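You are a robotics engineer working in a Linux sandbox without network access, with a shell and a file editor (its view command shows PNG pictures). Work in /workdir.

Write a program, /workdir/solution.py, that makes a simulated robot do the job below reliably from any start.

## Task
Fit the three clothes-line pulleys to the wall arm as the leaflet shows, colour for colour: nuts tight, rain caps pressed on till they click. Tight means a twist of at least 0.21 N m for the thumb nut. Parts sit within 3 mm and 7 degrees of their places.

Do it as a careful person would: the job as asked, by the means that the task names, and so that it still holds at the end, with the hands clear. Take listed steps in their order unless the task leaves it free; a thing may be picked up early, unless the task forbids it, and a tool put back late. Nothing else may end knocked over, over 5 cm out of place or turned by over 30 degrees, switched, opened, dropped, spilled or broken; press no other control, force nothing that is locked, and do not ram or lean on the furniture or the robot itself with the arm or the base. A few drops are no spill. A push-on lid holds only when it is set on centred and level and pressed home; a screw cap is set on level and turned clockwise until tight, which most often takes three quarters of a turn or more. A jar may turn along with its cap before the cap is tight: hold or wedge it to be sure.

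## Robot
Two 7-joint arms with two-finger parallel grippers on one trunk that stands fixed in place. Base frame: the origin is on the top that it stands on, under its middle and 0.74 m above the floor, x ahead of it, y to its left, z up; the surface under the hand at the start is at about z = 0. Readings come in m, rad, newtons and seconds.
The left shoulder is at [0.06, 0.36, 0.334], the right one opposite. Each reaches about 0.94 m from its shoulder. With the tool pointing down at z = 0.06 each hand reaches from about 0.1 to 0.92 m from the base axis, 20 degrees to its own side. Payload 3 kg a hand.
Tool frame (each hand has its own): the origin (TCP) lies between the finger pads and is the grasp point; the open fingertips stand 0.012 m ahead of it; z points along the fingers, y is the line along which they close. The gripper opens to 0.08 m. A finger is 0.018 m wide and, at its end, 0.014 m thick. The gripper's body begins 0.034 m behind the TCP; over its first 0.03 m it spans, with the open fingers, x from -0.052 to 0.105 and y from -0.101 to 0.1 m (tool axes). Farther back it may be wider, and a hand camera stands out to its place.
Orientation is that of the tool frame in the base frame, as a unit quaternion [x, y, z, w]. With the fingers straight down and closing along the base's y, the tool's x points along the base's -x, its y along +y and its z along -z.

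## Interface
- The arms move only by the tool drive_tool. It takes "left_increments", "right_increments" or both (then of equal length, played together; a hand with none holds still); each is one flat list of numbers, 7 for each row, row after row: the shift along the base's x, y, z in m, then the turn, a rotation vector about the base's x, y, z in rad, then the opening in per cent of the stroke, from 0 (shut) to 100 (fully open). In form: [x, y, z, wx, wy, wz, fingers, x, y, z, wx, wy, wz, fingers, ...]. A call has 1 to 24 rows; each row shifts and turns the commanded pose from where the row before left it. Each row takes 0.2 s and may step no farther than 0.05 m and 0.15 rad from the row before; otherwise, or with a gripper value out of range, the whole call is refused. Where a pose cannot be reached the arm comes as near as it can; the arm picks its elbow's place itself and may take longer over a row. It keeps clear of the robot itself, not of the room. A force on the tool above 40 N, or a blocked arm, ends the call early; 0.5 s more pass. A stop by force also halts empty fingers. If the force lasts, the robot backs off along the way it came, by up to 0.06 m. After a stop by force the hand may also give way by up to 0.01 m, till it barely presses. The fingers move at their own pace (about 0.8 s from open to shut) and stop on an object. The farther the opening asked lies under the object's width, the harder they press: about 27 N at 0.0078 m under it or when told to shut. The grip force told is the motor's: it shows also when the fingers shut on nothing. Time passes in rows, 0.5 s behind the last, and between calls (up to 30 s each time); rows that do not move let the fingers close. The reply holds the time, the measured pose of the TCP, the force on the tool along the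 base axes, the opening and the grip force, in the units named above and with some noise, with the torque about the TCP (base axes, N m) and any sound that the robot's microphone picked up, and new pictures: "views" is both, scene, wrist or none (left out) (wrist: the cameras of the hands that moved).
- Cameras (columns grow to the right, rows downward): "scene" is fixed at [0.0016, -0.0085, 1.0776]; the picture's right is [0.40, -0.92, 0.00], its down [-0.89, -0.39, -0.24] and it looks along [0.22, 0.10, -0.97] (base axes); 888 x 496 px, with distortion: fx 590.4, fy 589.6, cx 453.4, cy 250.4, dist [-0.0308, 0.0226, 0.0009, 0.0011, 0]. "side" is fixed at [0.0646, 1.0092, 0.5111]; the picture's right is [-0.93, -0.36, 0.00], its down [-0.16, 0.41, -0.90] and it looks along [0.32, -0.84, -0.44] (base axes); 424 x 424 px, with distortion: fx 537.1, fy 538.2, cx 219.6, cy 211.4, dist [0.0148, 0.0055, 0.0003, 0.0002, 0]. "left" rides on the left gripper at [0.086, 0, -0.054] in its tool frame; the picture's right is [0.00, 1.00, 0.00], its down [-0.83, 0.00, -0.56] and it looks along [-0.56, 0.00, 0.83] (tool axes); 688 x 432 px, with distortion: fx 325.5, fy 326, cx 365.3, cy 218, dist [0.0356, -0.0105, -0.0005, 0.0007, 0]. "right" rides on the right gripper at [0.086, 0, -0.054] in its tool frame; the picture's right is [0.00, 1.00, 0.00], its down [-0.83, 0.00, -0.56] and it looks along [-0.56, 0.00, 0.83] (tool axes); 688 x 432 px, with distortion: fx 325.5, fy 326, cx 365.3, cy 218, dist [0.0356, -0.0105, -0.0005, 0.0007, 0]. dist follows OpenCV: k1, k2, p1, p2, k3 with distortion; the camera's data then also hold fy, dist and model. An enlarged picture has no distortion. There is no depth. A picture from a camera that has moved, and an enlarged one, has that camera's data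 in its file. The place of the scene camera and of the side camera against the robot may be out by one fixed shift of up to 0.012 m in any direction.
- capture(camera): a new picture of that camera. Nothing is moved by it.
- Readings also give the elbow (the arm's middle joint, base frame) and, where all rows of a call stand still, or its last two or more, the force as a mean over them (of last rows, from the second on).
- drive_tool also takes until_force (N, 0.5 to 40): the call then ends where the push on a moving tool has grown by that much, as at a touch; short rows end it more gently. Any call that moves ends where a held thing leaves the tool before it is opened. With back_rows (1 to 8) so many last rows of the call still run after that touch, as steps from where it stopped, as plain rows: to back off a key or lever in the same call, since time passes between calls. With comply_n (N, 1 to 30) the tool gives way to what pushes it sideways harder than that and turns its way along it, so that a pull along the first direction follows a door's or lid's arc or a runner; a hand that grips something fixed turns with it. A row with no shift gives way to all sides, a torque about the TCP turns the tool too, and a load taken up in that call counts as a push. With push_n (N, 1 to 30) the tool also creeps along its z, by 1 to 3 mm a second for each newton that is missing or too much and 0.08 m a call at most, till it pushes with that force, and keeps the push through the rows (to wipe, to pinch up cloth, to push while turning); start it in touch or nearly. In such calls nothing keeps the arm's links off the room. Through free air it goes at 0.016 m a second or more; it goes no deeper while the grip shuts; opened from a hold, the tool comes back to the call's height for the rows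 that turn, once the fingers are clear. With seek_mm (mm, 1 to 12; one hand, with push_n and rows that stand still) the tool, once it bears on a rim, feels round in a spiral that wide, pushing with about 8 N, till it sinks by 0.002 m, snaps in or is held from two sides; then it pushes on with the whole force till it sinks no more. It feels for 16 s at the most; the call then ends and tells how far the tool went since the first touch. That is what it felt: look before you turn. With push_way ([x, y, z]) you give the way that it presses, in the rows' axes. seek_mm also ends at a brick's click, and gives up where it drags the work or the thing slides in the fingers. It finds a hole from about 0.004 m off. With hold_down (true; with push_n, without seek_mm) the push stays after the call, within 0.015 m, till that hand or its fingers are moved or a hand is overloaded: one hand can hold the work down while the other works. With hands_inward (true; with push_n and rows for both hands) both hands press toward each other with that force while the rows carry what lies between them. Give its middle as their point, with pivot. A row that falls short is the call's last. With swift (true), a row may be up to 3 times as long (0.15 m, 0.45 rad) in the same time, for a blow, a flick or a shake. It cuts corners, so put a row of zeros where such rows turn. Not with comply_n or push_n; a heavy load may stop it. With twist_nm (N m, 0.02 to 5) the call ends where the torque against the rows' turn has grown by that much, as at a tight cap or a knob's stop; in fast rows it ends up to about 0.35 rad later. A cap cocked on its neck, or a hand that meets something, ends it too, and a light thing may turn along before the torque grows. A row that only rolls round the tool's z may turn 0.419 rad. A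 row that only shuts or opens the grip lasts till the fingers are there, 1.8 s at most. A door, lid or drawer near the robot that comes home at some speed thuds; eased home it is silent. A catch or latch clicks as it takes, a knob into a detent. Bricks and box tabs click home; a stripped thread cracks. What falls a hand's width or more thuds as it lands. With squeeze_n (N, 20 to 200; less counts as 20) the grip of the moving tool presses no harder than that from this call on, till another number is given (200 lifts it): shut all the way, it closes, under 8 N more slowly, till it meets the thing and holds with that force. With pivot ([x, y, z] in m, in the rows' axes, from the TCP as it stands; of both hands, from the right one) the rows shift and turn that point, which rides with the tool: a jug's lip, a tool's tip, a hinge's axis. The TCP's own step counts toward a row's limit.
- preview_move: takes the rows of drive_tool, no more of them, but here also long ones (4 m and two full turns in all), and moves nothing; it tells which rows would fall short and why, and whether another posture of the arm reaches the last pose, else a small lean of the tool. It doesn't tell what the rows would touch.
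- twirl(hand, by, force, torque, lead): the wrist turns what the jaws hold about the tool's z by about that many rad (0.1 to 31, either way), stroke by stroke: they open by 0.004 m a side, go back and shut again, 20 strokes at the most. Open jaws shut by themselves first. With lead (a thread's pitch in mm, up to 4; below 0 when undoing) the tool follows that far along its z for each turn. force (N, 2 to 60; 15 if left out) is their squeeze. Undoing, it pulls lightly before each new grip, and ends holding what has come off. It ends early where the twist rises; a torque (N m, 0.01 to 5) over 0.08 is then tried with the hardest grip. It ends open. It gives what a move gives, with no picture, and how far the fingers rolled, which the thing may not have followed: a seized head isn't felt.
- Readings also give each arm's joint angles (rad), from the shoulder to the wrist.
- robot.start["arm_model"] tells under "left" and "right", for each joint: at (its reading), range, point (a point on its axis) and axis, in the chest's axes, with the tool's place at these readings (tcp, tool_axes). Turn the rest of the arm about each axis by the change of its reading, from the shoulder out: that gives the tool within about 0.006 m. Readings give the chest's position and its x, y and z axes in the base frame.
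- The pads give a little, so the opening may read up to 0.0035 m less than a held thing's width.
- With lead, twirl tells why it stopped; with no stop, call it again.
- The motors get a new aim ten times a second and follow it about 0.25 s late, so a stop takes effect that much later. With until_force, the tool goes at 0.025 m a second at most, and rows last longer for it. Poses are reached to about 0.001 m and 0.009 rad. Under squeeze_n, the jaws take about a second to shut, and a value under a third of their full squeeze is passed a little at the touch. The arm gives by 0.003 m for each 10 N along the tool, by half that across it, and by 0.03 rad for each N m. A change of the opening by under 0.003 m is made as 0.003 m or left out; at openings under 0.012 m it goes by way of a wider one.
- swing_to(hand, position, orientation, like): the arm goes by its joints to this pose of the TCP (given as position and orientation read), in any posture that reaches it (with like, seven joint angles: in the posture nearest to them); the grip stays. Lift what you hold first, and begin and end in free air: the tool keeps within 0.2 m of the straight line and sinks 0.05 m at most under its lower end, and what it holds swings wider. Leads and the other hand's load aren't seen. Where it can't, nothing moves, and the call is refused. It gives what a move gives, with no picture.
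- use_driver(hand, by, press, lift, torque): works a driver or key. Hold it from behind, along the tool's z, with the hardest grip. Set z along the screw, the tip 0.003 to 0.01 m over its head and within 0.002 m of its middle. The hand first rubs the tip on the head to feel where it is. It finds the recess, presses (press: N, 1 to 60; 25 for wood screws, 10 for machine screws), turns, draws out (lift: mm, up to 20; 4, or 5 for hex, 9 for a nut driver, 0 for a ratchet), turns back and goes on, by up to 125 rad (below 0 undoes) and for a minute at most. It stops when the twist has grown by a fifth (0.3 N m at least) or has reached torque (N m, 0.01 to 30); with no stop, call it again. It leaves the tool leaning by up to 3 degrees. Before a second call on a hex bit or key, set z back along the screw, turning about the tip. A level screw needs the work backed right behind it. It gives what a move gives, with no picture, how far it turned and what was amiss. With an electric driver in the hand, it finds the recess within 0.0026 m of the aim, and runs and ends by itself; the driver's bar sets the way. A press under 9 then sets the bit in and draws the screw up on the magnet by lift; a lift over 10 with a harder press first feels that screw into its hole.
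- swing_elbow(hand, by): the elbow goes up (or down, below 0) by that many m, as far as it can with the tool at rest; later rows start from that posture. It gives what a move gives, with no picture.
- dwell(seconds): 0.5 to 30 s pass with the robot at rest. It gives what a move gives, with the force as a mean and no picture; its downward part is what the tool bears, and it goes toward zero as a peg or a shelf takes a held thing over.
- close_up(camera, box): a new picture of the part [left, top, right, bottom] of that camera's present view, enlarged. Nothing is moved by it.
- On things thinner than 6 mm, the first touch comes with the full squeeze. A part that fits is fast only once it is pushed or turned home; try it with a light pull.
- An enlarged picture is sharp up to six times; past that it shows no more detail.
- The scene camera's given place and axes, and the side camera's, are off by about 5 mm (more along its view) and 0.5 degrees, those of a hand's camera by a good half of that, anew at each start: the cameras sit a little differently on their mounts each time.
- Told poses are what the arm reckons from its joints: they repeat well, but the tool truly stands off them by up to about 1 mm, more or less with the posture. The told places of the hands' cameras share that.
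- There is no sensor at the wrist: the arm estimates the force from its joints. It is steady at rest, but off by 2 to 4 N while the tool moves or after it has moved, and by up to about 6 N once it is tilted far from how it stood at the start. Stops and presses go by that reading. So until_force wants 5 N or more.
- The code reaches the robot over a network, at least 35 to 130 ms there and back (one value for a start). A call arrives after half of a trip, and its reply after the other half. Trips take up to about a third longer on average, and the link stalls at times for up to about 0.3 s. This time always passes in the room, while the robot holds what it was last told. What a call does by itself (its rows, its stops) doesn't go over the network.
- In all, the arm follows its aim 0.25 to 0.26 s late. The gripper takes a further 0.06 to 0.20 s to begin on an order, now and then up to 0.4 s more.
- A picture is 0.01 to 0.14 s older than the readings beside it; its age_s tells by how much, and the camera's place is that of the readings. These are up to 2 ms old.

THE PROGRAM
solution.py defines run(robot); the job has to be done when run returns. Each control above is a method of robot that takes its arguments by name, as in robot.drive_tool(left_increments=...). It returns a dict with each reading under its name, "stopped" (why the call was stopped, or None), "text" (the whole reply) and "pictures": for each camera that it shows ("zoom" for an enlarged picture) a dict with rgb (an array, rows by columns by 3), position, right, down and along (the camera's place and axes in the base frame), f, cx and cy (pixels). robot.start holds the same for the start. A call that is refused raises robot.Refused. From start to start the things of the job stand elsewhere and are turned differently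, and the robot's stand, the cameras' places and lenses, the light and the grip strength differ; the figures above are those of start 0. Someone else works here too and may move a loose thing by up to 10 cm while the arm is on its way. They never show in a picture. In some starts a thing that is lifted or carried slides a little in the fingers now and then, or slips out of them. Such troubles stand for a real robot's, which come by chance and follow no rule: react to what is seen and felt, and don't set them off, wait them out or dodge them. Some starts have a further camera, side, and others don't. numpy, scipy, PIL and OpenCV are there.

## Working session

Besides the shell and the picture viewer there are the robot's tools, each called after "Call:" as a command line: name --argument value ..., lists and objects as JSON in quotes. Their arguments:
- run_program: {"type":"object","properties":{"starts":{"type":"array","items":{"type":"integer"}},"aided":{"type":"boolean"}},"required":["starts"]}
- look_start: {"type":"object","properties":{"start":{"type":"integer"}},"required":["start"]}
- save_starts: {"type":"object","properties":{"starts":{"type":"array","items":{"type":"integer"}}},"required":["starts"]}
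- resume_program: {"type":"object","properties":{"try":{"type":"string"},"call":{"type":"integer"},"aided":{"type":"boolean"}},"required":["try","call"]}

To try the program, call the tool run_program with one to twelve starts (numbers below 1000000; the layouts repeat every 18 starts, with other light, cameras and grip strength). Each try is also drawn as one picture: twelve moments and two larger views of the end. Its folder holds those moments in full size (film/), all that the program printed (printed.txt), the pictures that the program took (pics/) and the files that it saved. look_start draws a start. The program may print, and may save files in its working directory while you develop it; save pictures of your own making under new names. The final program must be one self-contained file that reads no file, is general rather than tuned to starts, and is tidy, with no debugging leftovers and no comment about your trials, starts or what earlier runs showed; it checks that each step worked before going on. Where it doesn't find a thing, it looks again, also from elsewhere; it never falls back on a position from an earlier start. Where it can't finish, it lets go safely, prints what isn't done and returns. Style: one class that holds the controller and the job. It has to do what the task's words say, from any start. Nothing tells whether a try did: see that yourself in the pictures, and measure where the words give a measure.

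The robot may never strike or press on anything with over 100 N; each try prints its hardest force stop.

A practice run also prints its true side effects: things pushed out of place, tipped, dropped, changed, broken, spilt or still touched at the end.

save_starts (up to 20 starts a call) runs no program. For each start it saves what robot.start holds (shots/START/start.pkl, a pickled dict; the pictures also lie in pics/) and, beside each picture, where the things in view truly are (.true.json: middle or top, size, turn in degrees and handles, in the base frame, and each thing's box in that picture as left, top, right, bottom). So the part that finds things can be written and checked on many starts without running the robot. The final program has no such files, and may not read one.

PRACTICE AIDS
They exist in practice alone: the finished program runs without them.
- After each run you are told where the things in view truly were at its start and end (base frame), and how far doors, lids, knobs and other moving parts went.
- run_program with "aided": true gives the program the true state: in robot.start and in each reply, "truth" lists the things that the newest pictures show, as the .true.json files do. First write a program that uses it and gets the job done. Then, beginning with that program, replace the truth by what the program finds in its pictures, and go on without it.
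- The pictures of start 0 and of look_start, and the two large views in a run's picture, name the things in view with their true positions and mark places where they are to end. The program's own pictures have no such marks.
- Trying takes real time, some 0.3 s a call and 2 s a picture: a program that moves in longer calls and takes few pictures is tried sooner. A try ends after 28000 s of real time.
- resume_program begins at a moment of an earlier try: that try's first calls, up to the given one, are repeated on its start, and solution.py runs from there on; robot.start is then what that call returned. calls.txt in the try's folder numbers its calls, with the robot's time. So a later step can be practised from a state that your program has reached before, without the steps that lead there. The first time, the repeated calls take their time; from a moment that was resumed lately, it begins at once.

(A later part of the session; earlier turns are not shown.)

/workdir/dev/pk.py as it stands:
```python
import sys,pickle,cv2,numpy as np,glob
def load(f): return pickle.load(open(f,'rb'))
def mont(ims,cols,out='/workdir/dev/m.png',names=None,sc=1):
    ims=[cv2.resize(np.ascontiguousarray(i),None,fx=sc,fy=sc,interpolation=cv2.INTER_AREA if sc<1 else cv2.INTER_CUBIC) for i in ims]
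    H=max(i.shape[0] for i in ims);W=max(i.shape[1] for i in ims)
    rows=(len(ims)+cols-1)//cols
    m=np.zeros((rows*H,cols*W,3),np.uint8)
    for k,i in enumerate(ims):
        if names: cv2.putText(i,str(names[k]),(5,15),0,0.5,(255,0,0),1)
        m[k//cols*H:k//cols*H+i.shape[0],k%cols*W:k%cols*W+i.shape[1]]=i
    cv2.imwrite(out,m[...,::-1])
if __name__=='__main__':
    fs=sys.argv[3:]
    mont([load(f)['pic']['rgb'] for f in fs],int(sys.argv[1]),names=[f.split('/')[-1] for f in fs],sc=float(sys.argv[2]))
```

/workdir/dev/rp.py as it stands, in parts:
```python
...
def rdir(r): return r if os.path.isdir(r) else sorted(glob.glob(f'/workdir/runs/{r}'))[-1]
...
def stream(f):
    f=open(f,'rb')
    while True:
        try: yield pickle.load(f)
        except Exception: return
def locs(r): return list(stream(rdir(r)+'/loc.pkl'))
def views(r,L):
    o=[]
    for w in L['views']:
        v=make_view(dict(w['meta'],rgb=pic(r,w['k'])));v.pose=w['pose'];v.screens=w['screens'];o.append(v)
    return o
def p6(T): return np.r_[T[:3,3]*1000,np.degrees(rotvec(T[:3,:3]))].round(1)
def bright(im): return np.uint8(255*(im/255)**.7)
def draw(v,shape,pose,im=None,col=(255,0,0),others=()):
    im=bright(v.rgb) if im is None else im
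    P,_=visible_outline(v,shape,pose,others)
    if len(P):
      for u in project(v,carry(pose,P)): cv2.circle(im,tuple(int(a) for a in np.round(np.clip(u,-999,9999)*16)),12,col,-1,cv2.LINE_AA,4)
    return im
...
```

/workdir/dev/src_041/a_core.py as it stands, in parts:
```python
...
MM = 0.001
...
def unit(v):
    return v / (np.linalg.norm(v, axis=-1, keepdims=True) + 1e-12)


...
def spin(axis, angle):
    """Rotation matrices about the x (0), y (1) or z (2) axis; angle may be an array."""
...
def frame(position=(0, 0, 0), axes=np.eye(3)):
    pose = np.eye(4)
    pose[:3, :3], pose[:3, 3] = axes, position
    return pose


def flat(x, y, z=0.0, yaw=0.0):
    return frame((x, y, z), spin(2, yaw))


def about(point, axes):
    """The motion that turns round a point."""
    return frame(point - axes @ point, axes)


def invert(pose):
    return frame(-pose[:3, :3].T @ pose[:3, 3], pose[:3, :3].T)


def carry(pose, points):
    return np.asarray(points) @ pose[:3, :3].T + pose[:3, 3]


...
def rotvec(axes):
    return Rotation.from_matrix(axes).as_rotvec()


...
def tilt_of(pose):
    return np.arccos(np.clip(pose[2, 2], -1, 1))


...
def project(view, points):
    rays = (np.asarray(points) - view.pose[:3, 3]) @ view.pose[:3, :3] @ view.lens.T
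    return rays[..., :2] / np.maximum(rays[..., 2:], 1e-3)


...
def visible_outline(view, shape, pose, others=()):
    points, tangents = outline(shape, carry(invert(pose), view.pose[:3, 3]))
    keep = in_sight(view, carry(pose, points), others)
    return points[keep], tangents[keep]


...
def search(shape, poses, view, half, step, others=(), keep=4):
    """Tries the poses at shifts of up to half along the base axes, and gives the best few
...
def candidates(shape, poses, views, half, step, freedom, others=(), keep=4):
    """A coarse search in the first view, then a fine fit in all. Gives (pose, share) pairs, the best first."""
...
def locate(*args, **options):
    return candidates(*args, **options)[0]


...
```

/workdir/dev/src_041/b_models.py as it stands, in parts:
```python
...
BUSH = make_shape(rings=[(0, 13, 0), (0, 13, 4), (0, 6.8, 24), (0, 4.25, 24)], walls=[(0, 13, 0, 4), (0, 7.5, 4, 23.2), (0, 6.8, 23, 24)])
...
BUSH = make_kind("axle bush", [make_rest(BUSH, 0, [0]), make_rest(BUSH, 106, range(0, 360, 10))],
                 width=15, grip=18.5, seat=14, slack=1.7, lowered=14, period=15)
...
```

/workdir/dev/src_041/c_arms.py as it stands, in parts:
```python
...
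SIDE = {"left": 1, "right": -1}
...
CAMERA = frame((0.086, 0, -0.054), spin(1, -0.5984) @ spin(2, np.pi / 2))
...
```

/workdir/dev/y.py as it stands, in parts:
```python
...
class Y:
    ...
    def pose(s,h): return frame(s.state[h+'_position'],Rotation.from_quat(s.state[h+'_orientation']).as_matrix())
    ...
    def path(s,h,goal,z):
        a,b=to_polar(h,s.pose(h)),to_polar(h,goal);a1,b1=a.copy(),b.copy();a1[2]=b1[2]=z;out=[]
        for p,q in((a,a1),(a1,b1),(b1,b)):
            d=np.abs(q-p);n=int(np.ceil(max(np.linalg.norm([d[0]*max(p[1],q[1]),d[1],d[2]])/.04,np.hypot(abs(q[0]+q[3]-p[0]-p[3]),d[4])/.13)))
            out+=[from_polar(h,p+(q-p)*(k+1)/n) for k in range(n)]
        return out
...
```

```bash
cd /workdir; cat > dev/x/lu5.py <<'E'
import sys;sys.path.insert(0,'/workdir/dev')
from rp import *
RS=[]
for r in sorted(glob.glob('/workdir/runs/041_*'))+sorted(glob.glob('/workdir/runs/036_*'))+sorted(glob.glob('/workdir/runs/033_*')):
    T={};e={};hist=[]
    for n,name,kw,d in stream(rdir(r)+'/rec.pkl'):
        old=dict(T)
        for h in SIDE:
            if h+'_position' in d: T[h]=frame(d[h+'_position'],Rotation.from_quat(d[h+'_orientation']).as_matrix())
        for k,p in d['pictures'].items():
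            h=kw.get('camera',k)
            if h not in SIDE: continue
            u,_,vt=np.linalg.svd(np.array([p['right'],p['down'],p['along']]).T)
            B=frame(p['position'],u@vt)@invert(CAMERA);e[h]=(B[:3,3]-T[h][:3,3])*1000;RS.append(rotvec(B[:3,:3].T@T[h][:3,:3]))
        if 'seek_mm' in kw:
            h='left' if 'left_increments' in kw else 'right'
            x=unit(T[h][:3,0]*(1,1,0));y=T[h][:3,1];dd=(T[h]-old[h])[:3,3]*1000
            print(r[-10:],n,h[0],'gap %.0f'%(d[h+'_finger_gap']*1000),'z %.0f'%(old[h][2,3]*1000),'moved x%.1f y%.1f z%.1f'%(dd@x,dd@y,dd[2]),'  B-A x%.1f y%.1f'%(e[h]@x,e[h]@y),'F',np.round([np.dot(d[h+'_contact_force'],a) for a in (x,y)],0))
print(np.mean(RS,0)*1000,np.std(RS,0)*1000)
E
python3 dev/x/lu5.py
```

```text
start13244 256 r gap 29 z 80 moved x-2.9 y-3.1 z-18.4   B-A x0.6 y-0.0 F [-7.  2.]
start13244 430 r gap 29 z 82 moved x-0.3 y4.2 z-19.4   B-A x0.7 y0.1 F [ 6. -2.]
_start2114 192 r gap 70 z 69 moved x-2.2 y-0.5 z-30.0   B-A x1.2 y0.2 F [ 1. -0.]
_start2114 228 r gap 70 z 69 moved x1.7 y2.6 z-30.5   B-A x1.2 y0.2 F [ 4. -6.]
_start3227 200 r gap 70 z 69 moved x-1.3 y0.1 z-30.2   B-A x0.3 y-0.6 F [2. 1.]
_start3227 375 r gap 29 z 82 moved x-0.8 y4.2 z-18.0   B-A x0.5 y-0.2 F [9. 1.]
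_start4340 43 l gap 14 z 90 moved x-2.0 y-0.8 z-54.6   B-A x1.9 y0.3 F [-0.  1.]
_start4340 60 l gap 14 z 90 moved x-1.2 y-0.1 z-54.2   B-A x2.0 y0.5 F [ 1. -1.]
_start4340 77 l gap 14 z 90 moved x2.2 y0.3 z-55.5   B-A x2.0 y0.2 F [-2. -3.]
_start6566 64 l gap 14 z 88 moved x0.7 y0.7 z-55.5   B-A x0.0 y0.7 F [-1. -5.]
36_start73 433 r gap 15 z 81 moved x-3.3 y-1.1 z-6.0   B-A x0.9 y-1.0 F [0. 6.]
36_start79 458 r gap 15 z 82 moved x-2.9 y-0.7 z-6.3   B-A x0.9 y0.1 F [2. 7.]
36_start83 414 r gap 29 z 83 moved x0.2 y0.4 z-18.7   B-A x0.7 y0.1 F [-2. -1.]
36_start84 510 r gap 15 z 81 moved x1.0 y-0.4 z-6.2   B-A x0.3 y0.1 F [-1. -7.]
36_start85 379 r gap 29 z 82 moved x-2.4 y-2.3 z-18.3   B-A x0.4 y-0.1 F [-3.  2.]
36_start88 243 r gap 29 z 80 moved x-2.9 y0.2 z-18.7   B-A x0.2 y-0.5 F [3. 5.]
33_start41 234 r gap 29 z 82 moved x-2.3 y-0.4 z-19.6   B-A x0.8 y0.1 F [-2. -1.]
33_start41 386 r gap 29 z 82 moved x-0.4 y4.0 z-19.3   B-A x0.6 y0.3 F [7. 3.]
33_start45 310 r gap 29 z 82 moved x-1.3 y0.0 z-19.7   B-A x1.0 y0.3 F [-0. -0.]
33_start45 558 r gap 15 z 81 moved x-2.8 y0.8 z-6.0   B-A x0.6 y-0.0 F [4. 6.]
33_start50 186 r gap 70 z 69 moved x-1.9 y-1.3 z-30.1   B-A x0.8 y0.0 F [-1. -1.]
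33_start50 205 r gap 70 z 70 moved x-1.4 y-0.2 z-29.7   B-A x1.1 y0.1 F [-2. -0.]
[-0.12 -1.28 -0.07] [1.29 1.25 1.3 ]
```

```bash
cd /workdir; python3 - <<'E'
import re,glob
o=[]
for f in sorted(glob.glob('runs/0[34][136]_*/log.txt')):
    L=open(f).read().splitlines()
    for i,l in enumerate(L):
        if l.startswith('> thread_on') and 'pulley' in l:
            bz=float(re.search(r'\[([^\]]*)\]',l).group(1).split()[2])
            j=i+1
            while j<len(L) and not L[j].startswith(('<','>')): j+=1
            z=float(re.search(r'-> \[([^\]]*)\]',L[j-1]).group(1).split()[2]);o.append(round(z-bz,1))
print(sorted(o))
E
```

```text
[23.9, 24.3, 24.3, 24.4, 24.4, 24.4, 24.4, 24.5, 24.7, 25.9, 26.6, 27.3, 28.6, 28.9, 29.1, 29.6, 30.2, 30.5, 31.2, 31.3, 31.4, 31.4, 31.5, 31.5, 31.6, 31.6, 31.7, 31.7, 31.8, 31.9, 31.9, 31.9, 31.9, 32.0, 32.1, 32.1, 32.1, 32.1, 32.1, 32.2, 32.2, 32.2, 32.3, 32.3, 32.3, 32.3, 32.4, 32.4, 32.4, 32.4, 32.5, 32.5, 32.5, 32.5, 32.6, 32.6, 32.6, 32.6, 32.6, 32.6, 32.6, 32.8, 32.9, 33.0, 33.0, 33.1, 33.3, 33.3, 33.3, 33.3, 33.4, 33.5, 33.5, 33.5, 33.5, 33.5, 33.5, 33.5, 33.6, 33.7, 33.7, 33.9, 33.9, 34.0, 34.2, 34.3, 34.3, 34.5, 34.7, 34.8, 35.6, 35.8, 35.9, 35.9, 36.1, 36.2, 36.3, 36.3, 36.3, 38.1, 38.6]
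```

```bash
cd /workdir; grep -n "" runs/041_start6566/log.txt | sed -n '/#6[0-9] /,$p' | cut -c1-330 | head -70
```

```text
109:   #60 close_up [207, 184, 524, 383] P27 
110:> measure_held (., left, axle bush, [ -9.2   0.   19.5 110.4 110.4  29.6]) [264/28]
111:     locate look_for [286.4 194.9  85.3  -0.1  -0.3  29.7] share 0.93 L25
112:< measure_held [-10.    0.   20.3 110.3 110.3  29.5]
113:   #61 capture  P28 
114:     locate measure_arm [286.3  95.2  -0.5   0.    0.  -89.9] share 0.98 L26
115:< line_up [ 286.9  193.9   22.1  -76.7 -132.   -20.4]
116:> thread_on (left, axle bush, [ 286.8  194.1   22.1  -76.7 -132.   -20.4]) [266/28]
117:   #62 t96 l n2 d[  0.3   0.6 -14.4] w-0.00 g0  -> [286.9 194.1  93.4] F [0.4, 0.9, 0.5] Tz 0.15 gap 14.1 25.8  
118:   #63 t98 l n10 d[ 0.  0. -8.] w0.00 g0 {'until_force': 7} -> [286.7 194.1  88.4] F [-0.7, 0.7, 0.9] Tz -0.08 gap 14.1 26.3 stopped in row 9 (left hand): the force on the tool changed by as much as was asked; the commanded pose now li 
119:   #64 t120 l n2 d[0. 0. 0.] w0.00 g0 {'push_n': 8, 'seek_mm': 3, 'push_way': [0, 0, -1]} -> [287.  195.1  32.9] F [-4.4, -3.3, 14.1] Tz 0.11 gap 14.3 25.8  
120:< thread_on True
121:> let_go (left) [388/28]
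122:   #65 t121 l n2 d[0.  0.  4.2] w0.00 g0  -> [287.9 197.   34.7] F [-0.5, -1.4, 0.4] Tz 0.07 gap 14.3 26.3  
123:   #66 t122 l n2 d[0. 0. 0.] w0.00 g30  -> [287.9 197.   34.8] F [-0.4, -1.1, 0.2] Tz 0.07 gap 24.1 0.0  
124:   #67 t124 l n6 d[ 0.   0.  80.3] w0.00 g30  -> [287.8 196.7 115.1] F [-0.6, -0.9, 0.8] Tz -0.02 gap 24.1 0.1  
125:> make_fast (axle bush, 0) [399/28]
126:> see_on_stud (left, axle bush, 0) [399/28]
127:   #68 t126 l n2 d[0. 0. 0.] w0.00 g100  -> [287.8 196.7 115. ] F [-0.8, -0.7, 1.0] Tz -0.02 gap 80.0 0.0  
128:   #69 close_up [151, 167, 573, 432] P29 
129:   #70 capture  P30 
130:     locate measure_arm [287.9  98.1  -0.8   0.   -0.  -90.1] share 0.97 L27
131:     locate see_on_stud [288.4 198.3  12.3   0.3  -0.1 -90.1] share 0.83 L28
132:< see_on_stud [-0.2  0.4 13.   0.2  0.1 -0. ]
133:< make_fast True
134:> fit_parts (2) [405/28]
135:> choose (axle bush, (., ., ., ., ., .), (1, 2)) [405/28]
136:   #71 preview left hand would fall short: row 17 (row 17: the arm would meet the robot's body; short by 0.085 m and 0.017 rad; another posture of the arm reaches the last pose)
137:   #72 t132 l n16 d[114.4 350.  215. ] w1.55 g100  -> [401.9 546.9 330. ] F [-1.0, 0.1, 0.1] Tz 0.06 gap 80.0 0.1  
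138:   #73 preview right hand would fall short: row 16, 17, 18 (row 16: the arm would meet the other arm; short by 0.038 m and 0.0 rad; no clear posture reaches the last pose from here)
139:   #74 preview right hand would fall short: row 17 (row 17: the arm would meet the other arm; short by 0.139 m and 0.0 rad; no clear posture reaches the last pose from here; it does with the tool turned by [0.262, 0
140:   #75 preview right hand would fall short: row 17, 18 (row 17: the arm would meet the other arm; short by 0.017 m and 0.0 rad; no clear posture reaches the last pose from here; it does with the tool turned by [0.12
141:   #76 preview right hand would fall short: row 15, 16, 17, 18 (row 15: the arm would meet the other arm; short by 0.029 m and 0.0 rad; no clear posture reaches the last pose from here)
142:   #77 preview right hand would fall short: row 17, 18 (row 17: the arm would meet the other arm; short by 0.056 m and 0.0 rad; no clear posture reaches the last pose from here; it does with the tool turned by [0.43
143:   #78 preview every row is in reach
144:< choose plan(right axle bush None stud 1 polar [ 80. 748.  26.  85. -30.])
145:> pick (plan(right axle bush None stud 1 polar [ 80. 748.  26.  85. -30.])) [427/31]
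146:   #79 t139 r n24 d[154.6 513.5  -8.6] w1.93 g34  -> [556.9 -32.4 321.4] F [-0.8, -0.6, 0.6] Tz 0.03 gap 27.3 0.1  
147:   #80 t145 r n24 d[-364.1  409.6 -156.1] w1.45 g34  -> [192. 377. 166.] F [-0.9, -1.9, 1.5] Tz -0.29 gap 27.3 0.1  
148:   #81 t146 r n5 d[  0.    0.  -99.8] w0.00 g34  -> [191.9 376.5  65.2] F [-0.7, -1.6, 2.0] Tz -0.16 gap 27.3 0.1  
149:   #82 close_up [239, 121, 481, 272] P31 
150:     locate pick [ 191.4  375.2    2.7   -0.    -0.  -105. ] share 0.96 L29
151:   #83 t147 r n2 d[  0.3  -1.4 -15. ] w0.00 g34  -> [192.1 375.4  50.5] F [-0.9, -3.4, 0.8] Tz -0.28 gap 27.3 0.1  
152:   #84 t150 r n8 d[  0.   0. -25.] w0.00 g34 {'until_force': 8} -> [193.  375.2  25.8] F [-0.6, -2.1, 1.8] Tz -0.06 gap 27.3 0.0  
153:   #85 t151 r n2 d[0. 0. 0.] w0.00 g0 {'squeeze_n': 30} -> [193.  375.2  25.7] F [-0.6, -1.8, 1.7] Tz -0.07 gap 14.1 26.0  
154:> put (right, 1) [461/32]
155:> line_up (right, 1) [461/32]
156:   #86 t155 r n16 d[  95.7 -278.1   82.3] w-0.79 g0  -> [288.   96.8 107.9] F [-1.0, 1.0, -0.1] Tz 0.18 gap 14.1 26.3  
157:   #87 close_up [64, 0, 688, 391] P32 
158:> measure_held (., right, axle bush, [   9.2   -0.    19.5 -110.4 -110.4   29.6]) [477/32]
159:     locate look_for [ 287.4   98.9   84.8    0.4   -0.2 -150. ] share 0.74 L30
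160:< measure_held [   9.1   -0.1   20.9 -110.3 -110.2   29.6]
161:   #88 capture  P33 
162:     locate measure_arm [287.5  97.3  -1.5  -0.   -0.  -90.1] share 0.80 L31
163:< line_up [ 288.7   95.    21.1 -139.2   80.4   37.6]
164:> thread_on (right, axle bush, [ 288.8   94.8   21.1 -139.2   80.4   37.6]) [479/32]
165:   #89 t156 r n2 d[  0.   -1.8 -15.4] w0.00 g0  -> [287.8  95.2  92.3] F [-0.9, -0.9, -0.9] Tz 0.08 gap 14.1 26.0  
166:   #90 t159 r n10 d[ 0.  0. -8.] w0.00 g0 {'until_force': 7} -> [288.1  95.6  84.3] F [-1.8, -1.6, -0.1] Tz -0.15 gap 14.1 25.8  
167:   #91 t164 r n22 d[  0.    0.  -50.8] w0.00 g0 {'until_force': 9} -> [288.2  95.3  35.7] F [-1.5, 0.1, 6.6] Tz 0.15 gap 14.1 26.3  
168:< thread_on True
169:> let_go (right) [509/32]
170:   #92 t165 r n2 d[0. 0. 2.] w0.00 g0  -> [288.2  95.3  35.7] F [-0.7, 0.0, 1.1] Tz 0.14 gap 14.1 26.2  
171:   #93 t166 r n2 d[0. 0. 0.] w0.00 g30  -> [288.2  95.3  35.7] F [-0.7, 0.0, 0.9] Tz 0.15 gap 24.1 0.1  
172:   #94 t167 r n5 d[ 0.   0.  79.4] w0.00 g30  -> [288.3  95.  114.6] F [-0.9, -1.7, -0.4] Tz 0.06 gap 24.1 0.0  
173:> make_fast (axle bush, 1) [518/32]
174:> see_on_stud (right, axle bush, 1) [518/32]
175:   #95 t169 r n2 d[0. 0. 0.] w0.00 g100  -> [288.1  95.1 114.4] F [-0.9, -1.7, -0.2] Tz 0.05 gap 80.0 0.1  
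176:   #96 close_up [115, 0, 657, 340] P34 
177:   #97 capture  P35 
178:     locate measure_arm [287.7  97.   -1.5  -0.   -0.  -90.1] share 0.82 L32
```

```bash
cd /workdir; grep -n "" runs/041_start6566/log.txt | sed -n '55,108p;180,260p' | cut -c1-420 | grep -v "locate" | head -90
```

```text
55:< choose plan(left axle bush None stud 0 polar [  4. 318.  26.  -4.  30.])
56:> pick (plan(left axle bush None stud 0 polar [  4. 318.  26.  -4.  30.])) [136/16]
57:   #33 t52 l n12 d[ -24.8 -165.5 -264.5] w-0.50 g34  -> [377.3 381.1  64.8] F [-0.1, -0.8, 0.6] Tz 0.03 gap 27.3 0.1  
58:   #34 close_up [261, 227, 472, 360] P18 
60:   #35 t53 l n2 d[ -0.3  -0.2 -15. ] w0.00 g34  -> [377.3 381.7  50. ] F [-0.7, -0.6, 1.1] Tz 0.15 gap 27.3 0.1  
61:   #36 t55 l n8 d[  0.   0. -25.] w0.00 g34 {'until_force': 8} -> [377.5 381.4  25.6] F [-0.3, -1.3, 0.8] Tz 0.13 gap 27.3 0.1  
62:   #37 t56 l n2 d[0. 0. 0.] w0.00 g0 {'squeeze_n': 30} -> [377.6 381.4  25.6] F [-0.6, -1.1, 1.0] Tz 0.14 gap 14.5 26.6  
63:> put (left, 0) [154/16]
64:> line_up (left, 0) [154/16]
65:   #38 t58 l n15 d[ -90.5 -188.5   82.3] w-1.05 g0  -> [353.4 288.8 115.5] F [-1.3, -0.2, 1.2] Tz 0.23 gap 0.0 19.6 stopped in row 8 (left hand): the held thing left the tool; the commanded pose is now the measured one 
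66:> withdraw () [160/16]
67:> let_go (left) [160/16]
68:   #39 t60 l n2 d[0. 0. 0.] w0.00 g12  -> [353.6 288.8 115.6] F [-1.6, -0.7, 0.5] Tz 0.17 gap 10.1 0.1  
69:   #40 t60 l n2 d[0. 0. 0.] w0.00 g12  -> [353.6 288.8 115.6] F [-1.6, -0.7, 0.8] Tz 0.17 gap 10.1 0.1  
70:> untwist (left) [163/16]
71:> fit_parts (1) [163/16]
72:> find_arm (left) [163/16]
73:   #41 t63 l n10 d[ -26.6 -194.5  186.6] w0.46 g12  -> [326.3  93.5 301.9] F [-1.5, -0.6, 0.1] Tz 0.11 gap 10.1 0.2  
74:   #42 capture  P19 
76:   #43 t67 l n8 d[ -41.   100.7 -182.1] w0.00 g12  -> [285.7 194.7 119.7] F [-0.2, -0.2, 1.1] Tz 0.09 gap 10.1 0.1  
77:> make_fast (axle bush, 0) [178/18]
78:> see_on_stud (left, axle bush, 0) [178/18]
79:   #44 t68 l n2 d[0. 0. 0.] w0.00 g100  -> [285.7 194.6 119.7] F [-0.3, 0.0, 1.2] Tz 0.09 gap 80.0 0.0  
80:   #45 close_up [221, 199, 512, 381] P20 
81:   #46 capture  P21 
85:< make_fast False
86:> scan (left, 0.2857, 0.1950) [183/18]
87:   #47 t71 l n7 d[ 41.   -0.  182.1] w-0.00 g100  -> [326.3 195.1 302. ] F [-1.6, -1.0, -0.4] Tz 0.08 gap 80.0 0.0  
88:   #48 close_up [211, 57, 515, 248] P22 
89:   #49 close_up [212, 181, 514, 370] P23 
90:  loose [('pulley', 'red', 189, 464, 0, ''), ('bush', '', 191, 377, 0, ''), ('pulley', 'blue', 281, 466, 0, ''), ('pulley', 'green', 373, 469, 0, ''), ('bush', '', 283, 379, 0, ''), ('guard', '', 268, -140, 0, ''), ('guard', '', 169, -152, 0, ''), ('nut', '', 184, -211, 0, ''), ('cap', '', 190, -265, 0, ''), ('guard', '', 367, -128, 0, ''), ('nut', '', 275, -200, 0, ''), ('nut', '', 367, -189, 0, ''), ('cap', '', 
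91:> scan (left, 0.3758, 0.3815) [196/22]
92:   #50 t77 l n8 d[ 90.1 186.5   0. ] w0.00 g100  -> [416.9 381.9 302.4] F [-1.0, 0.0, 0.2] Tz 0.19 gap 80.0 0.0  
93:   #51 close_up [211, 58, 514, 248] P24 
94:   #52 close_up [213, 180, 514, 369] P25 
95:  loose [('pulley', 'red', 189, 464, 0, ''), ('bush', '', 191, 377, 0, ''), ('guard', '', 268, -140, 0, ''), ('guard', '', 169, -152, 0, ''), ('nut', '', 184, -211, 0, ''), ('cap', '', 190, -265, 0, ''), ('guard', '', 367, -128, 0, ''), ('nut', '', 275, -200, 0, ''), ('nut', '', 367, -189, 0, ''), ('cap', '', 282, -254, 0, ''), ('cap', '', 373, -243, 0, ''), ('pulley', 'blue', 281, 466, 0, ''), ('bush', '', 284, 3
96:> choose (axle bush, (., ., ., ., ., .), (0, 1, 2)) [214/25]
97:   #53 preview every row is in reach
98:< choose plan(left axle bush None stud 0 polar [  5. 226.  26.  40.  30.])
99:> pick (plan(left axle bush None stud 0 polar [  5. 226.  26.  40.  30.])) [223/28]
100:   #54 t85 l n10 d[-132.    -1.1 -236.6] w0.79 g34  -> [284.8 380.   65.8] F [-0.5, 0.6, 2.0] Tz 0.29 gap 26.7 0.1  
101:   #55 close_up [243, 217, 488, 371] P26 
103:   #56 t86 l n2 d[ -0.3  -0.9 -15. ] w0.00 g34  -> [284.2 379.6  50.4] F [-0.8, 0.5, 0.0] Tz 0.29 gap 26.7 0.1  
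104:   #57 t88 l n8 d[  0.   0. -25.] w0.00 g34 {'until_force': 8} -> [284.4 379.1  25.9] F [-1.4, -0.2, 0.5] Tz 0.26 gap 26.7 0.0  
105:   #58 t90 l n2 d[0. 0. 0.] w0.00 g0 {'squeeze_n': 30} -> [284.4 379.1  26. ] F [-1.1, -0.4, 0.7] Tz 0.24 gap 14.1 25.8  
106:> put (left, 0) [243/28]
107:> line_up (left, 0) [243/28]
108:   #59 t95 l n22 d[   1.9 -186.    82.3] w-1.83 g0  -> [286.4 193.3 107.8] F [-1.0, -0.3, 0.3] Tz 0.02 gap 14.1 26.1  
180:< see_on_stud [ 0.3  0.2 14.1  0.4 -0.5  0. ]
181:< make_fast True
182:> fit_parts (3) [523/33]
183:> choose (axle bush, (., ., ., ., ., .), (2)) [523/33]
184:> search_for (axle bush, (2)) [523/33]
185:> scan (right, 0.3200, -0.1700) [523/33]
186:   #98 t174 r n21 d[  72.3 -264.8  187.1] w-2.09 g100  -> [ 360.8 -169.   302.1] F [-1.3, -0.1, 0.0] Tz -0.17 gap 80.0 0.1  
187:   #99 close_up [208, 57, 517, 251] P36 
188:   #100 close_up [209, 182, 516, 374] P37 
189:  loose [('pulley', 'red', 189, 464, 0, ''), ('pulley', 'blue', 281, 466, 0, ''), ('pulley', 'green', 373, 469, 0, ''), ('guard', '', 169, -152, 0, ''), ('guard', '', 268, -140, 0, ''), ('nut', '', 184, -211, 0, ''), ('nut', '', 275, -200, 0, ''), ('cap', '', 282, -254, 0, ''), ('cap', '', 191, -265, 0, ''), ('guard', '', 367, -129, 0, ''), ('nut', '', 367, -189, 0, ''), ('cap', '', 373, -243, 0, '')]
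190:> choose (axle bush, (., ., ., ., ., .), (2)) [544/37]
191:> scan (right, 0.3200, -0.3300) [544/37]
192:   #101 t181 r n6 d[  -0. -160.    0.] w0.00 g100  -> [ 360.1 -329.7  302.2] F [0.5, -1.0, 0.5] Tz -0.26 gap 80.0 0.1  
193:   #102 close_up [209, 58, 518, 252] P38 
194:   #103 close_up [210, 182, 517, 374] P39 
195:  loose [('pulley', 'red', 189, 464, 0, ''), ('pulley', 'blue', 281, 466, 0, ''), ('pulley', 'green', 373, 469, 0, ''), ('guard', '', 169, -152, 0, ''), ('guard', '', 268, -140, 0, ''), ('guard', '', 367, -129, 0, ''), ('nut', '', 367, -189, 0, ''), ('nut', '', 183, -211, 0, ''), ('nut', '', 275, -200, 0, ''), ('cap', '', 190, -265, 0, ''), ('cap', '', 282, -254, 0, ''), ('cap', '', 373, -243, 0, '')]
196:> choose (axle bush, (., ., ., ., ., .), (2)) [558/41]
197:> scan (right, 0.3200, 0.0000) [558/41]
198:   #104 t188 r n13 d[  0. 330.   0.] w0.00 g100  -> [360.    0.6 302. ] F [-2.0, -2.3, 0.4] Tz -0.2 gap 80.0 0.0  
199:   #105 close_up [209, 58, 518, 252] P40 
200:   #106 close_up [210, 182, 517, 375] P41 
201:  loose [('pulley', 'red', 189, 464, 0, ''), ('pulley', 'blue', 281, 466, 0, ''), ('pulley', 'green', 373, 469, 0, ''), ('guard', '', 169, -152, 0, ''), ('guard', '', 268, -140, 0, ''), ('nut', '', 367, -189, 0, ''), ('nut', '', 183, -211, 0, ''), ('nut', '', 275, -200, 0, ''), ('cap', '', 190, -265, 0, ''), ('cap', '', 282, -254, 0, ''), ('cap', '', 373, -243, 0, ''), ('guard', '', 367, -129, 0, '')]
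202:> choose (axle bush, (., ., ., ., ., .), (2)) [575/45]
203:> scan (left, 0.3200, 0.3300) [575/45]
204:   #107 t196 r n20 d[  41.2 -547.    27.9] w-0.50 g100  -> [ 401.6 -546.2  329.6] F [-0.7, -0.3, 0.6] Tz 0.01 gap 80.0 0.2  
205:   #108 t199 l n9 d[ -41.2 -217.   -27.9] w-0.50 g100  -> [361.4 329.4 301.8] F [-0.6, -0.9, 1.5] Tz -0.09 gap 80.0 0.1  
206:   #109 close_up [212, 59, 516, 250] P42 
207:   #110 close_up [213, 182, 516, 372] P43 
208:  loose [('pulley', 'blue', 281, 466, 0, ''), ('pulley', 'green', 373, 469, 0, ''), ('guard', '', 169, -152, 0, ''), ('guard', '', 268, -140, 0, ''), ('nut', '', 367, -189, 0, ''), ('nut', '', 183, -211, 0, ''), ('nut', '', 275, -200, 0, ''), ('cap', '', 190, -265, 0, ''), ('cap', '', 282, -254, 0, ''), ('cap', '', 373, -243, 0, ''), ('guard', '', 367, -129, 0, ''), ('pulley', 'red', 189, 463, 0, '')]
209:> choose (axle bush, (., ., ., ., ., .), (2)) [598/49]
210:> scan (left, 0.3200, 0.1200) [598/49]
211:   #111 t205 l n8 d[   0. -210.    0.] w0.00 g100  -> [361.1 119.7 301.9] F [-1.0, 0.4, 0.3] Tz 0.18 gap 80.0 0.0  
212:   #112 close_up [212, 59, 516, 250] P44 
213:   #113 close_up [213, 182, 516, 372] P45 
214:  loose [('pulley', 'blue', 281, 466, 0, ''), ('pulley', 'green', 373, 469, 0, ''), ('guard', '', 169, -152, 0, ''), ('guard', '', 268, -140, 0, ''), ('nut', '', 367, -189, 0, ''), ('nut', '', 183, -211, 0, ''), ('nut', '', 275, -200, 0, ''), ('cap', '', 190, -265, 0, ''), ('cap', '', 282, -254, 0, ''), ('cap', '', 373, -243, 0, ''), ('guard', '', 367, -129, 0, ''), ('pulley', 'red', 189, 463, 0, '')]
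215:> choose (axle bush, (., ., ., ., ., .), (2)) [613/53]
216:> scan (left, 0.3200, 0.5200) [613/53]
217:   #114 t212 l n14 d[  0. 400.   0.] w0.00 g100  -> [361.1 519.4 302. ] F [-0.7, -1.6, 1.6] Tz -0.1 gap 80.0 0.1  
218:   #115 close_up [213, 59, 517, 250] P46 
219:   #116 close_up [212, 182, 516, 372] P47 
220:  loose [('guard', '', 169, -152, 0, ''), ('guard', '', 268, -140, 0, ''), ('nut', '', 367, -189, 0, ''), ('nut', '', 183, -211, 0, ''), ('nut', '', 275, -200, 0, ''), ('cap', '', 190, -265, 0, ''), ('cap', '', 282, -254, 0, ''), ('cap', '', 373, -243, 0, ''), ('guard', '', 367, -129, 0, ''), ('pulley', 'blue', 281, 466, 0, ''), ('pulley', 'red', 189, 464, 0, ''), ('pulley', 'green', 373, 469, 0, '')]
221:> choose (axle bush, (., ., ., ., ., .), (2)) [631/56]
```

```bash
cd /workdir; cat > dev/x/ly.py <<'E'
import sys;sys.path.insert(0,'/workdir/dev')
from rp import *
r='041_start6566';ims=[]
for L in locs(r):
    if L['who']=='spot_parts' and L['views'][0]['k'] in (23,25,43):
        v=views(r,L)[0];middle,half=L['poses'],L['half'];im=bright(v.rgb);rest=BUSH.rests[1]
        C=candidates(rest.shape,[flat(*middle,2*MM,y)@rest.pose for y in rest.yaws],[v],(*half,0),1.5*MM,rest.freedom,keep=10)
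        print(v.k if hasattr(v,'k') else '',middle,[(*p6(p@invert(rest.pose))[[0,1,2,5]].round().astype(int).tolist(),round(float(s),2)) for p,s in C])
        p,s=locate(rest.shape,[flat(.375,.291,0,y)@rest.pose for y in rest.yaws],[v],(.02,.02,0),MM,rest.freedom)
        print(' near',p6(p@invert(rest.pose)),s)
        c=project(v,np.array([[.375,.291,.005]]))[0].astype(int)
        if 0<c[0]<688 and 0<c[1]<432:
            for q in (im.copy(),draw(v,rest.shape,p,im.copy())):
                ims.append(cv2.resize(cv2.getRectSubPix(q,(200,140),tuple(map(float,c))),None,fx=3,fy=3,interpolation=cv2.INTER_CUBIC))
mont(ims,2)
E
python3 dev/x/ly.py
```

```text
 [0.36 0.2 ] [(375, 294, 6, -12, 0.42), (276, 306, 2, 0, 0.29), (295, 306, 2, 0, 0.29), (283, 288, 2, -92, 0.25), (314, 306, 2, -2, 0.09), (341, 306, 2, -2, 0.09), (286, 306, 2, 3, 0.08), (302, 306, 2, -2, 0.05), (328, 306, 2, 2, 0.01), (385, 32, 2, -90, 0.0), (361, 195, 2, 0, 0.0)]
 near [370.7 295.3   6.    0.    0.3 -11. ] 0.46880819960221
 [0.45 0.38] [(376, 295, -4, -12, 0.46), (451, 268, 2, -88, 0.06), (416, 453, 3, -91, 0.04), (452, 236, 2, -88, 0.04), (453, 225, 2, -88, 0.04), (416, 445, 2, -88, 0.03), (418, 376, 2, -88, 0.02), (418, 388, 1, -90, 0.02), (418, 393, 2, -89, 0.01), (418, 399, 2, -88, 0.01), (451, 382, 2, 0, 0.0)]
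 near [377.1 294.9  -3.7  -0.3  -1.8 -14.7] 0.5291250847739964
 [0.4  0.33] [(377, 295, -5, -12, 0.47), (417, 464, 2, -88, 0.06), (417, 493, 2, -91, 0.05), (417, 446, 2, -89, 0.05), (416, 390, 1, -88, 0.05), (417, 368, 1, -89, 0.02), (415, 435, 1, -88, 0.01), (417, 454, 1, -88, 0.01), (417, 378, 2, -88, 0.01), (413, 478, 2, -88, 0.01), (395, 330, 2, 0, 0.0)]
 near [377.4 295.2  -3.9  -0.4  -2.1 -14.2] 0.4992463250602507
```

View /workdir/dev/m.png

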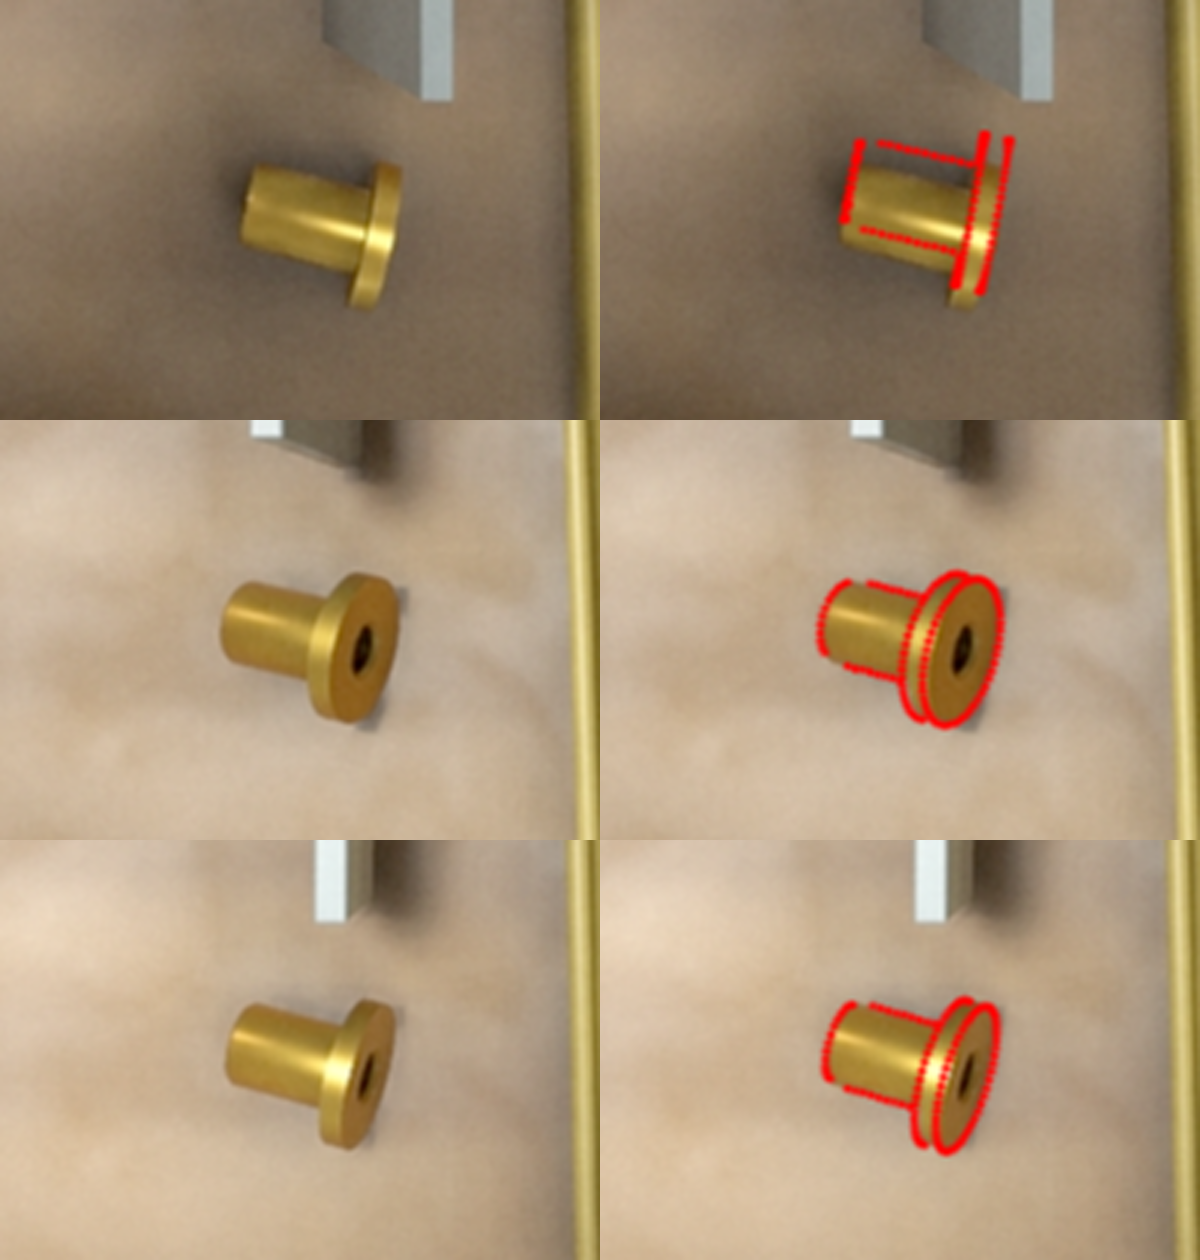

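```bash
cd /workdir; cat > dev/x/ly2.py <<'E'
import sys;sys.path.insert(0,'/workdir/dev')
from rp import *
r='041_start6566';ims=[];V=[]
for L in locs(r):
    if L['who']=='spot_parts' and L['views'][0]['k'] in (23,25,43): V.append(views(r,L)[0])
rest=BUSH.rests[1]
for vs in ([V[0]],[V[1]],[V[2]],V):
    ps=[flat(.375,.293,0,np.radians(y))@rest.pose@about(np.array([0,0,.012]),spin(0,t)) for y in (-20,-15,-10) for t in (-.15,0,.15)]
    p,s=locate(rest.shape,ps,vs,(.006,.006,.004),MM,[3*MM]*3+[.1]*3)
    print(p6(p)[:3],np.degrees(tilt_of(p)).round(1),'low %.1f'%(carry(p,BUSH.skin)[:,2].min()*1000),round(s,2))
for v in V:
    c=project(v,np.array([[.375,.291,.005]]))[0].astype(int)
    k=8;im=cv2.resize(cv2.getRectSubPix(bright(v.rgb),(101,81),tuple(map(float,c))),None,fx=k,fy=k,interpolation=cv2.INTER_CUBIC)
    P,_=visible_outline(v,rest.shape,p)
    for u in project(v,carry(p,P)): cv2.circle(im,tuple(int(a) for a in (u-c+(50.5,40.5))*k),2,(255,0,0),-1)
    ims.append(im)
mont(ims,2)
E
python3 dev/x/ly2.py
```

```text
[378.6 304.1  10.4] 103.1 low -3.1 0.49
[378.4 303.2   9.7] 103.2 low -3.8 0.92
[378.6 303.4   9.7] 103.2 low -3.8 0.9
[378.3 303.6  12. ] 103.1 low -1.5 0.8
```

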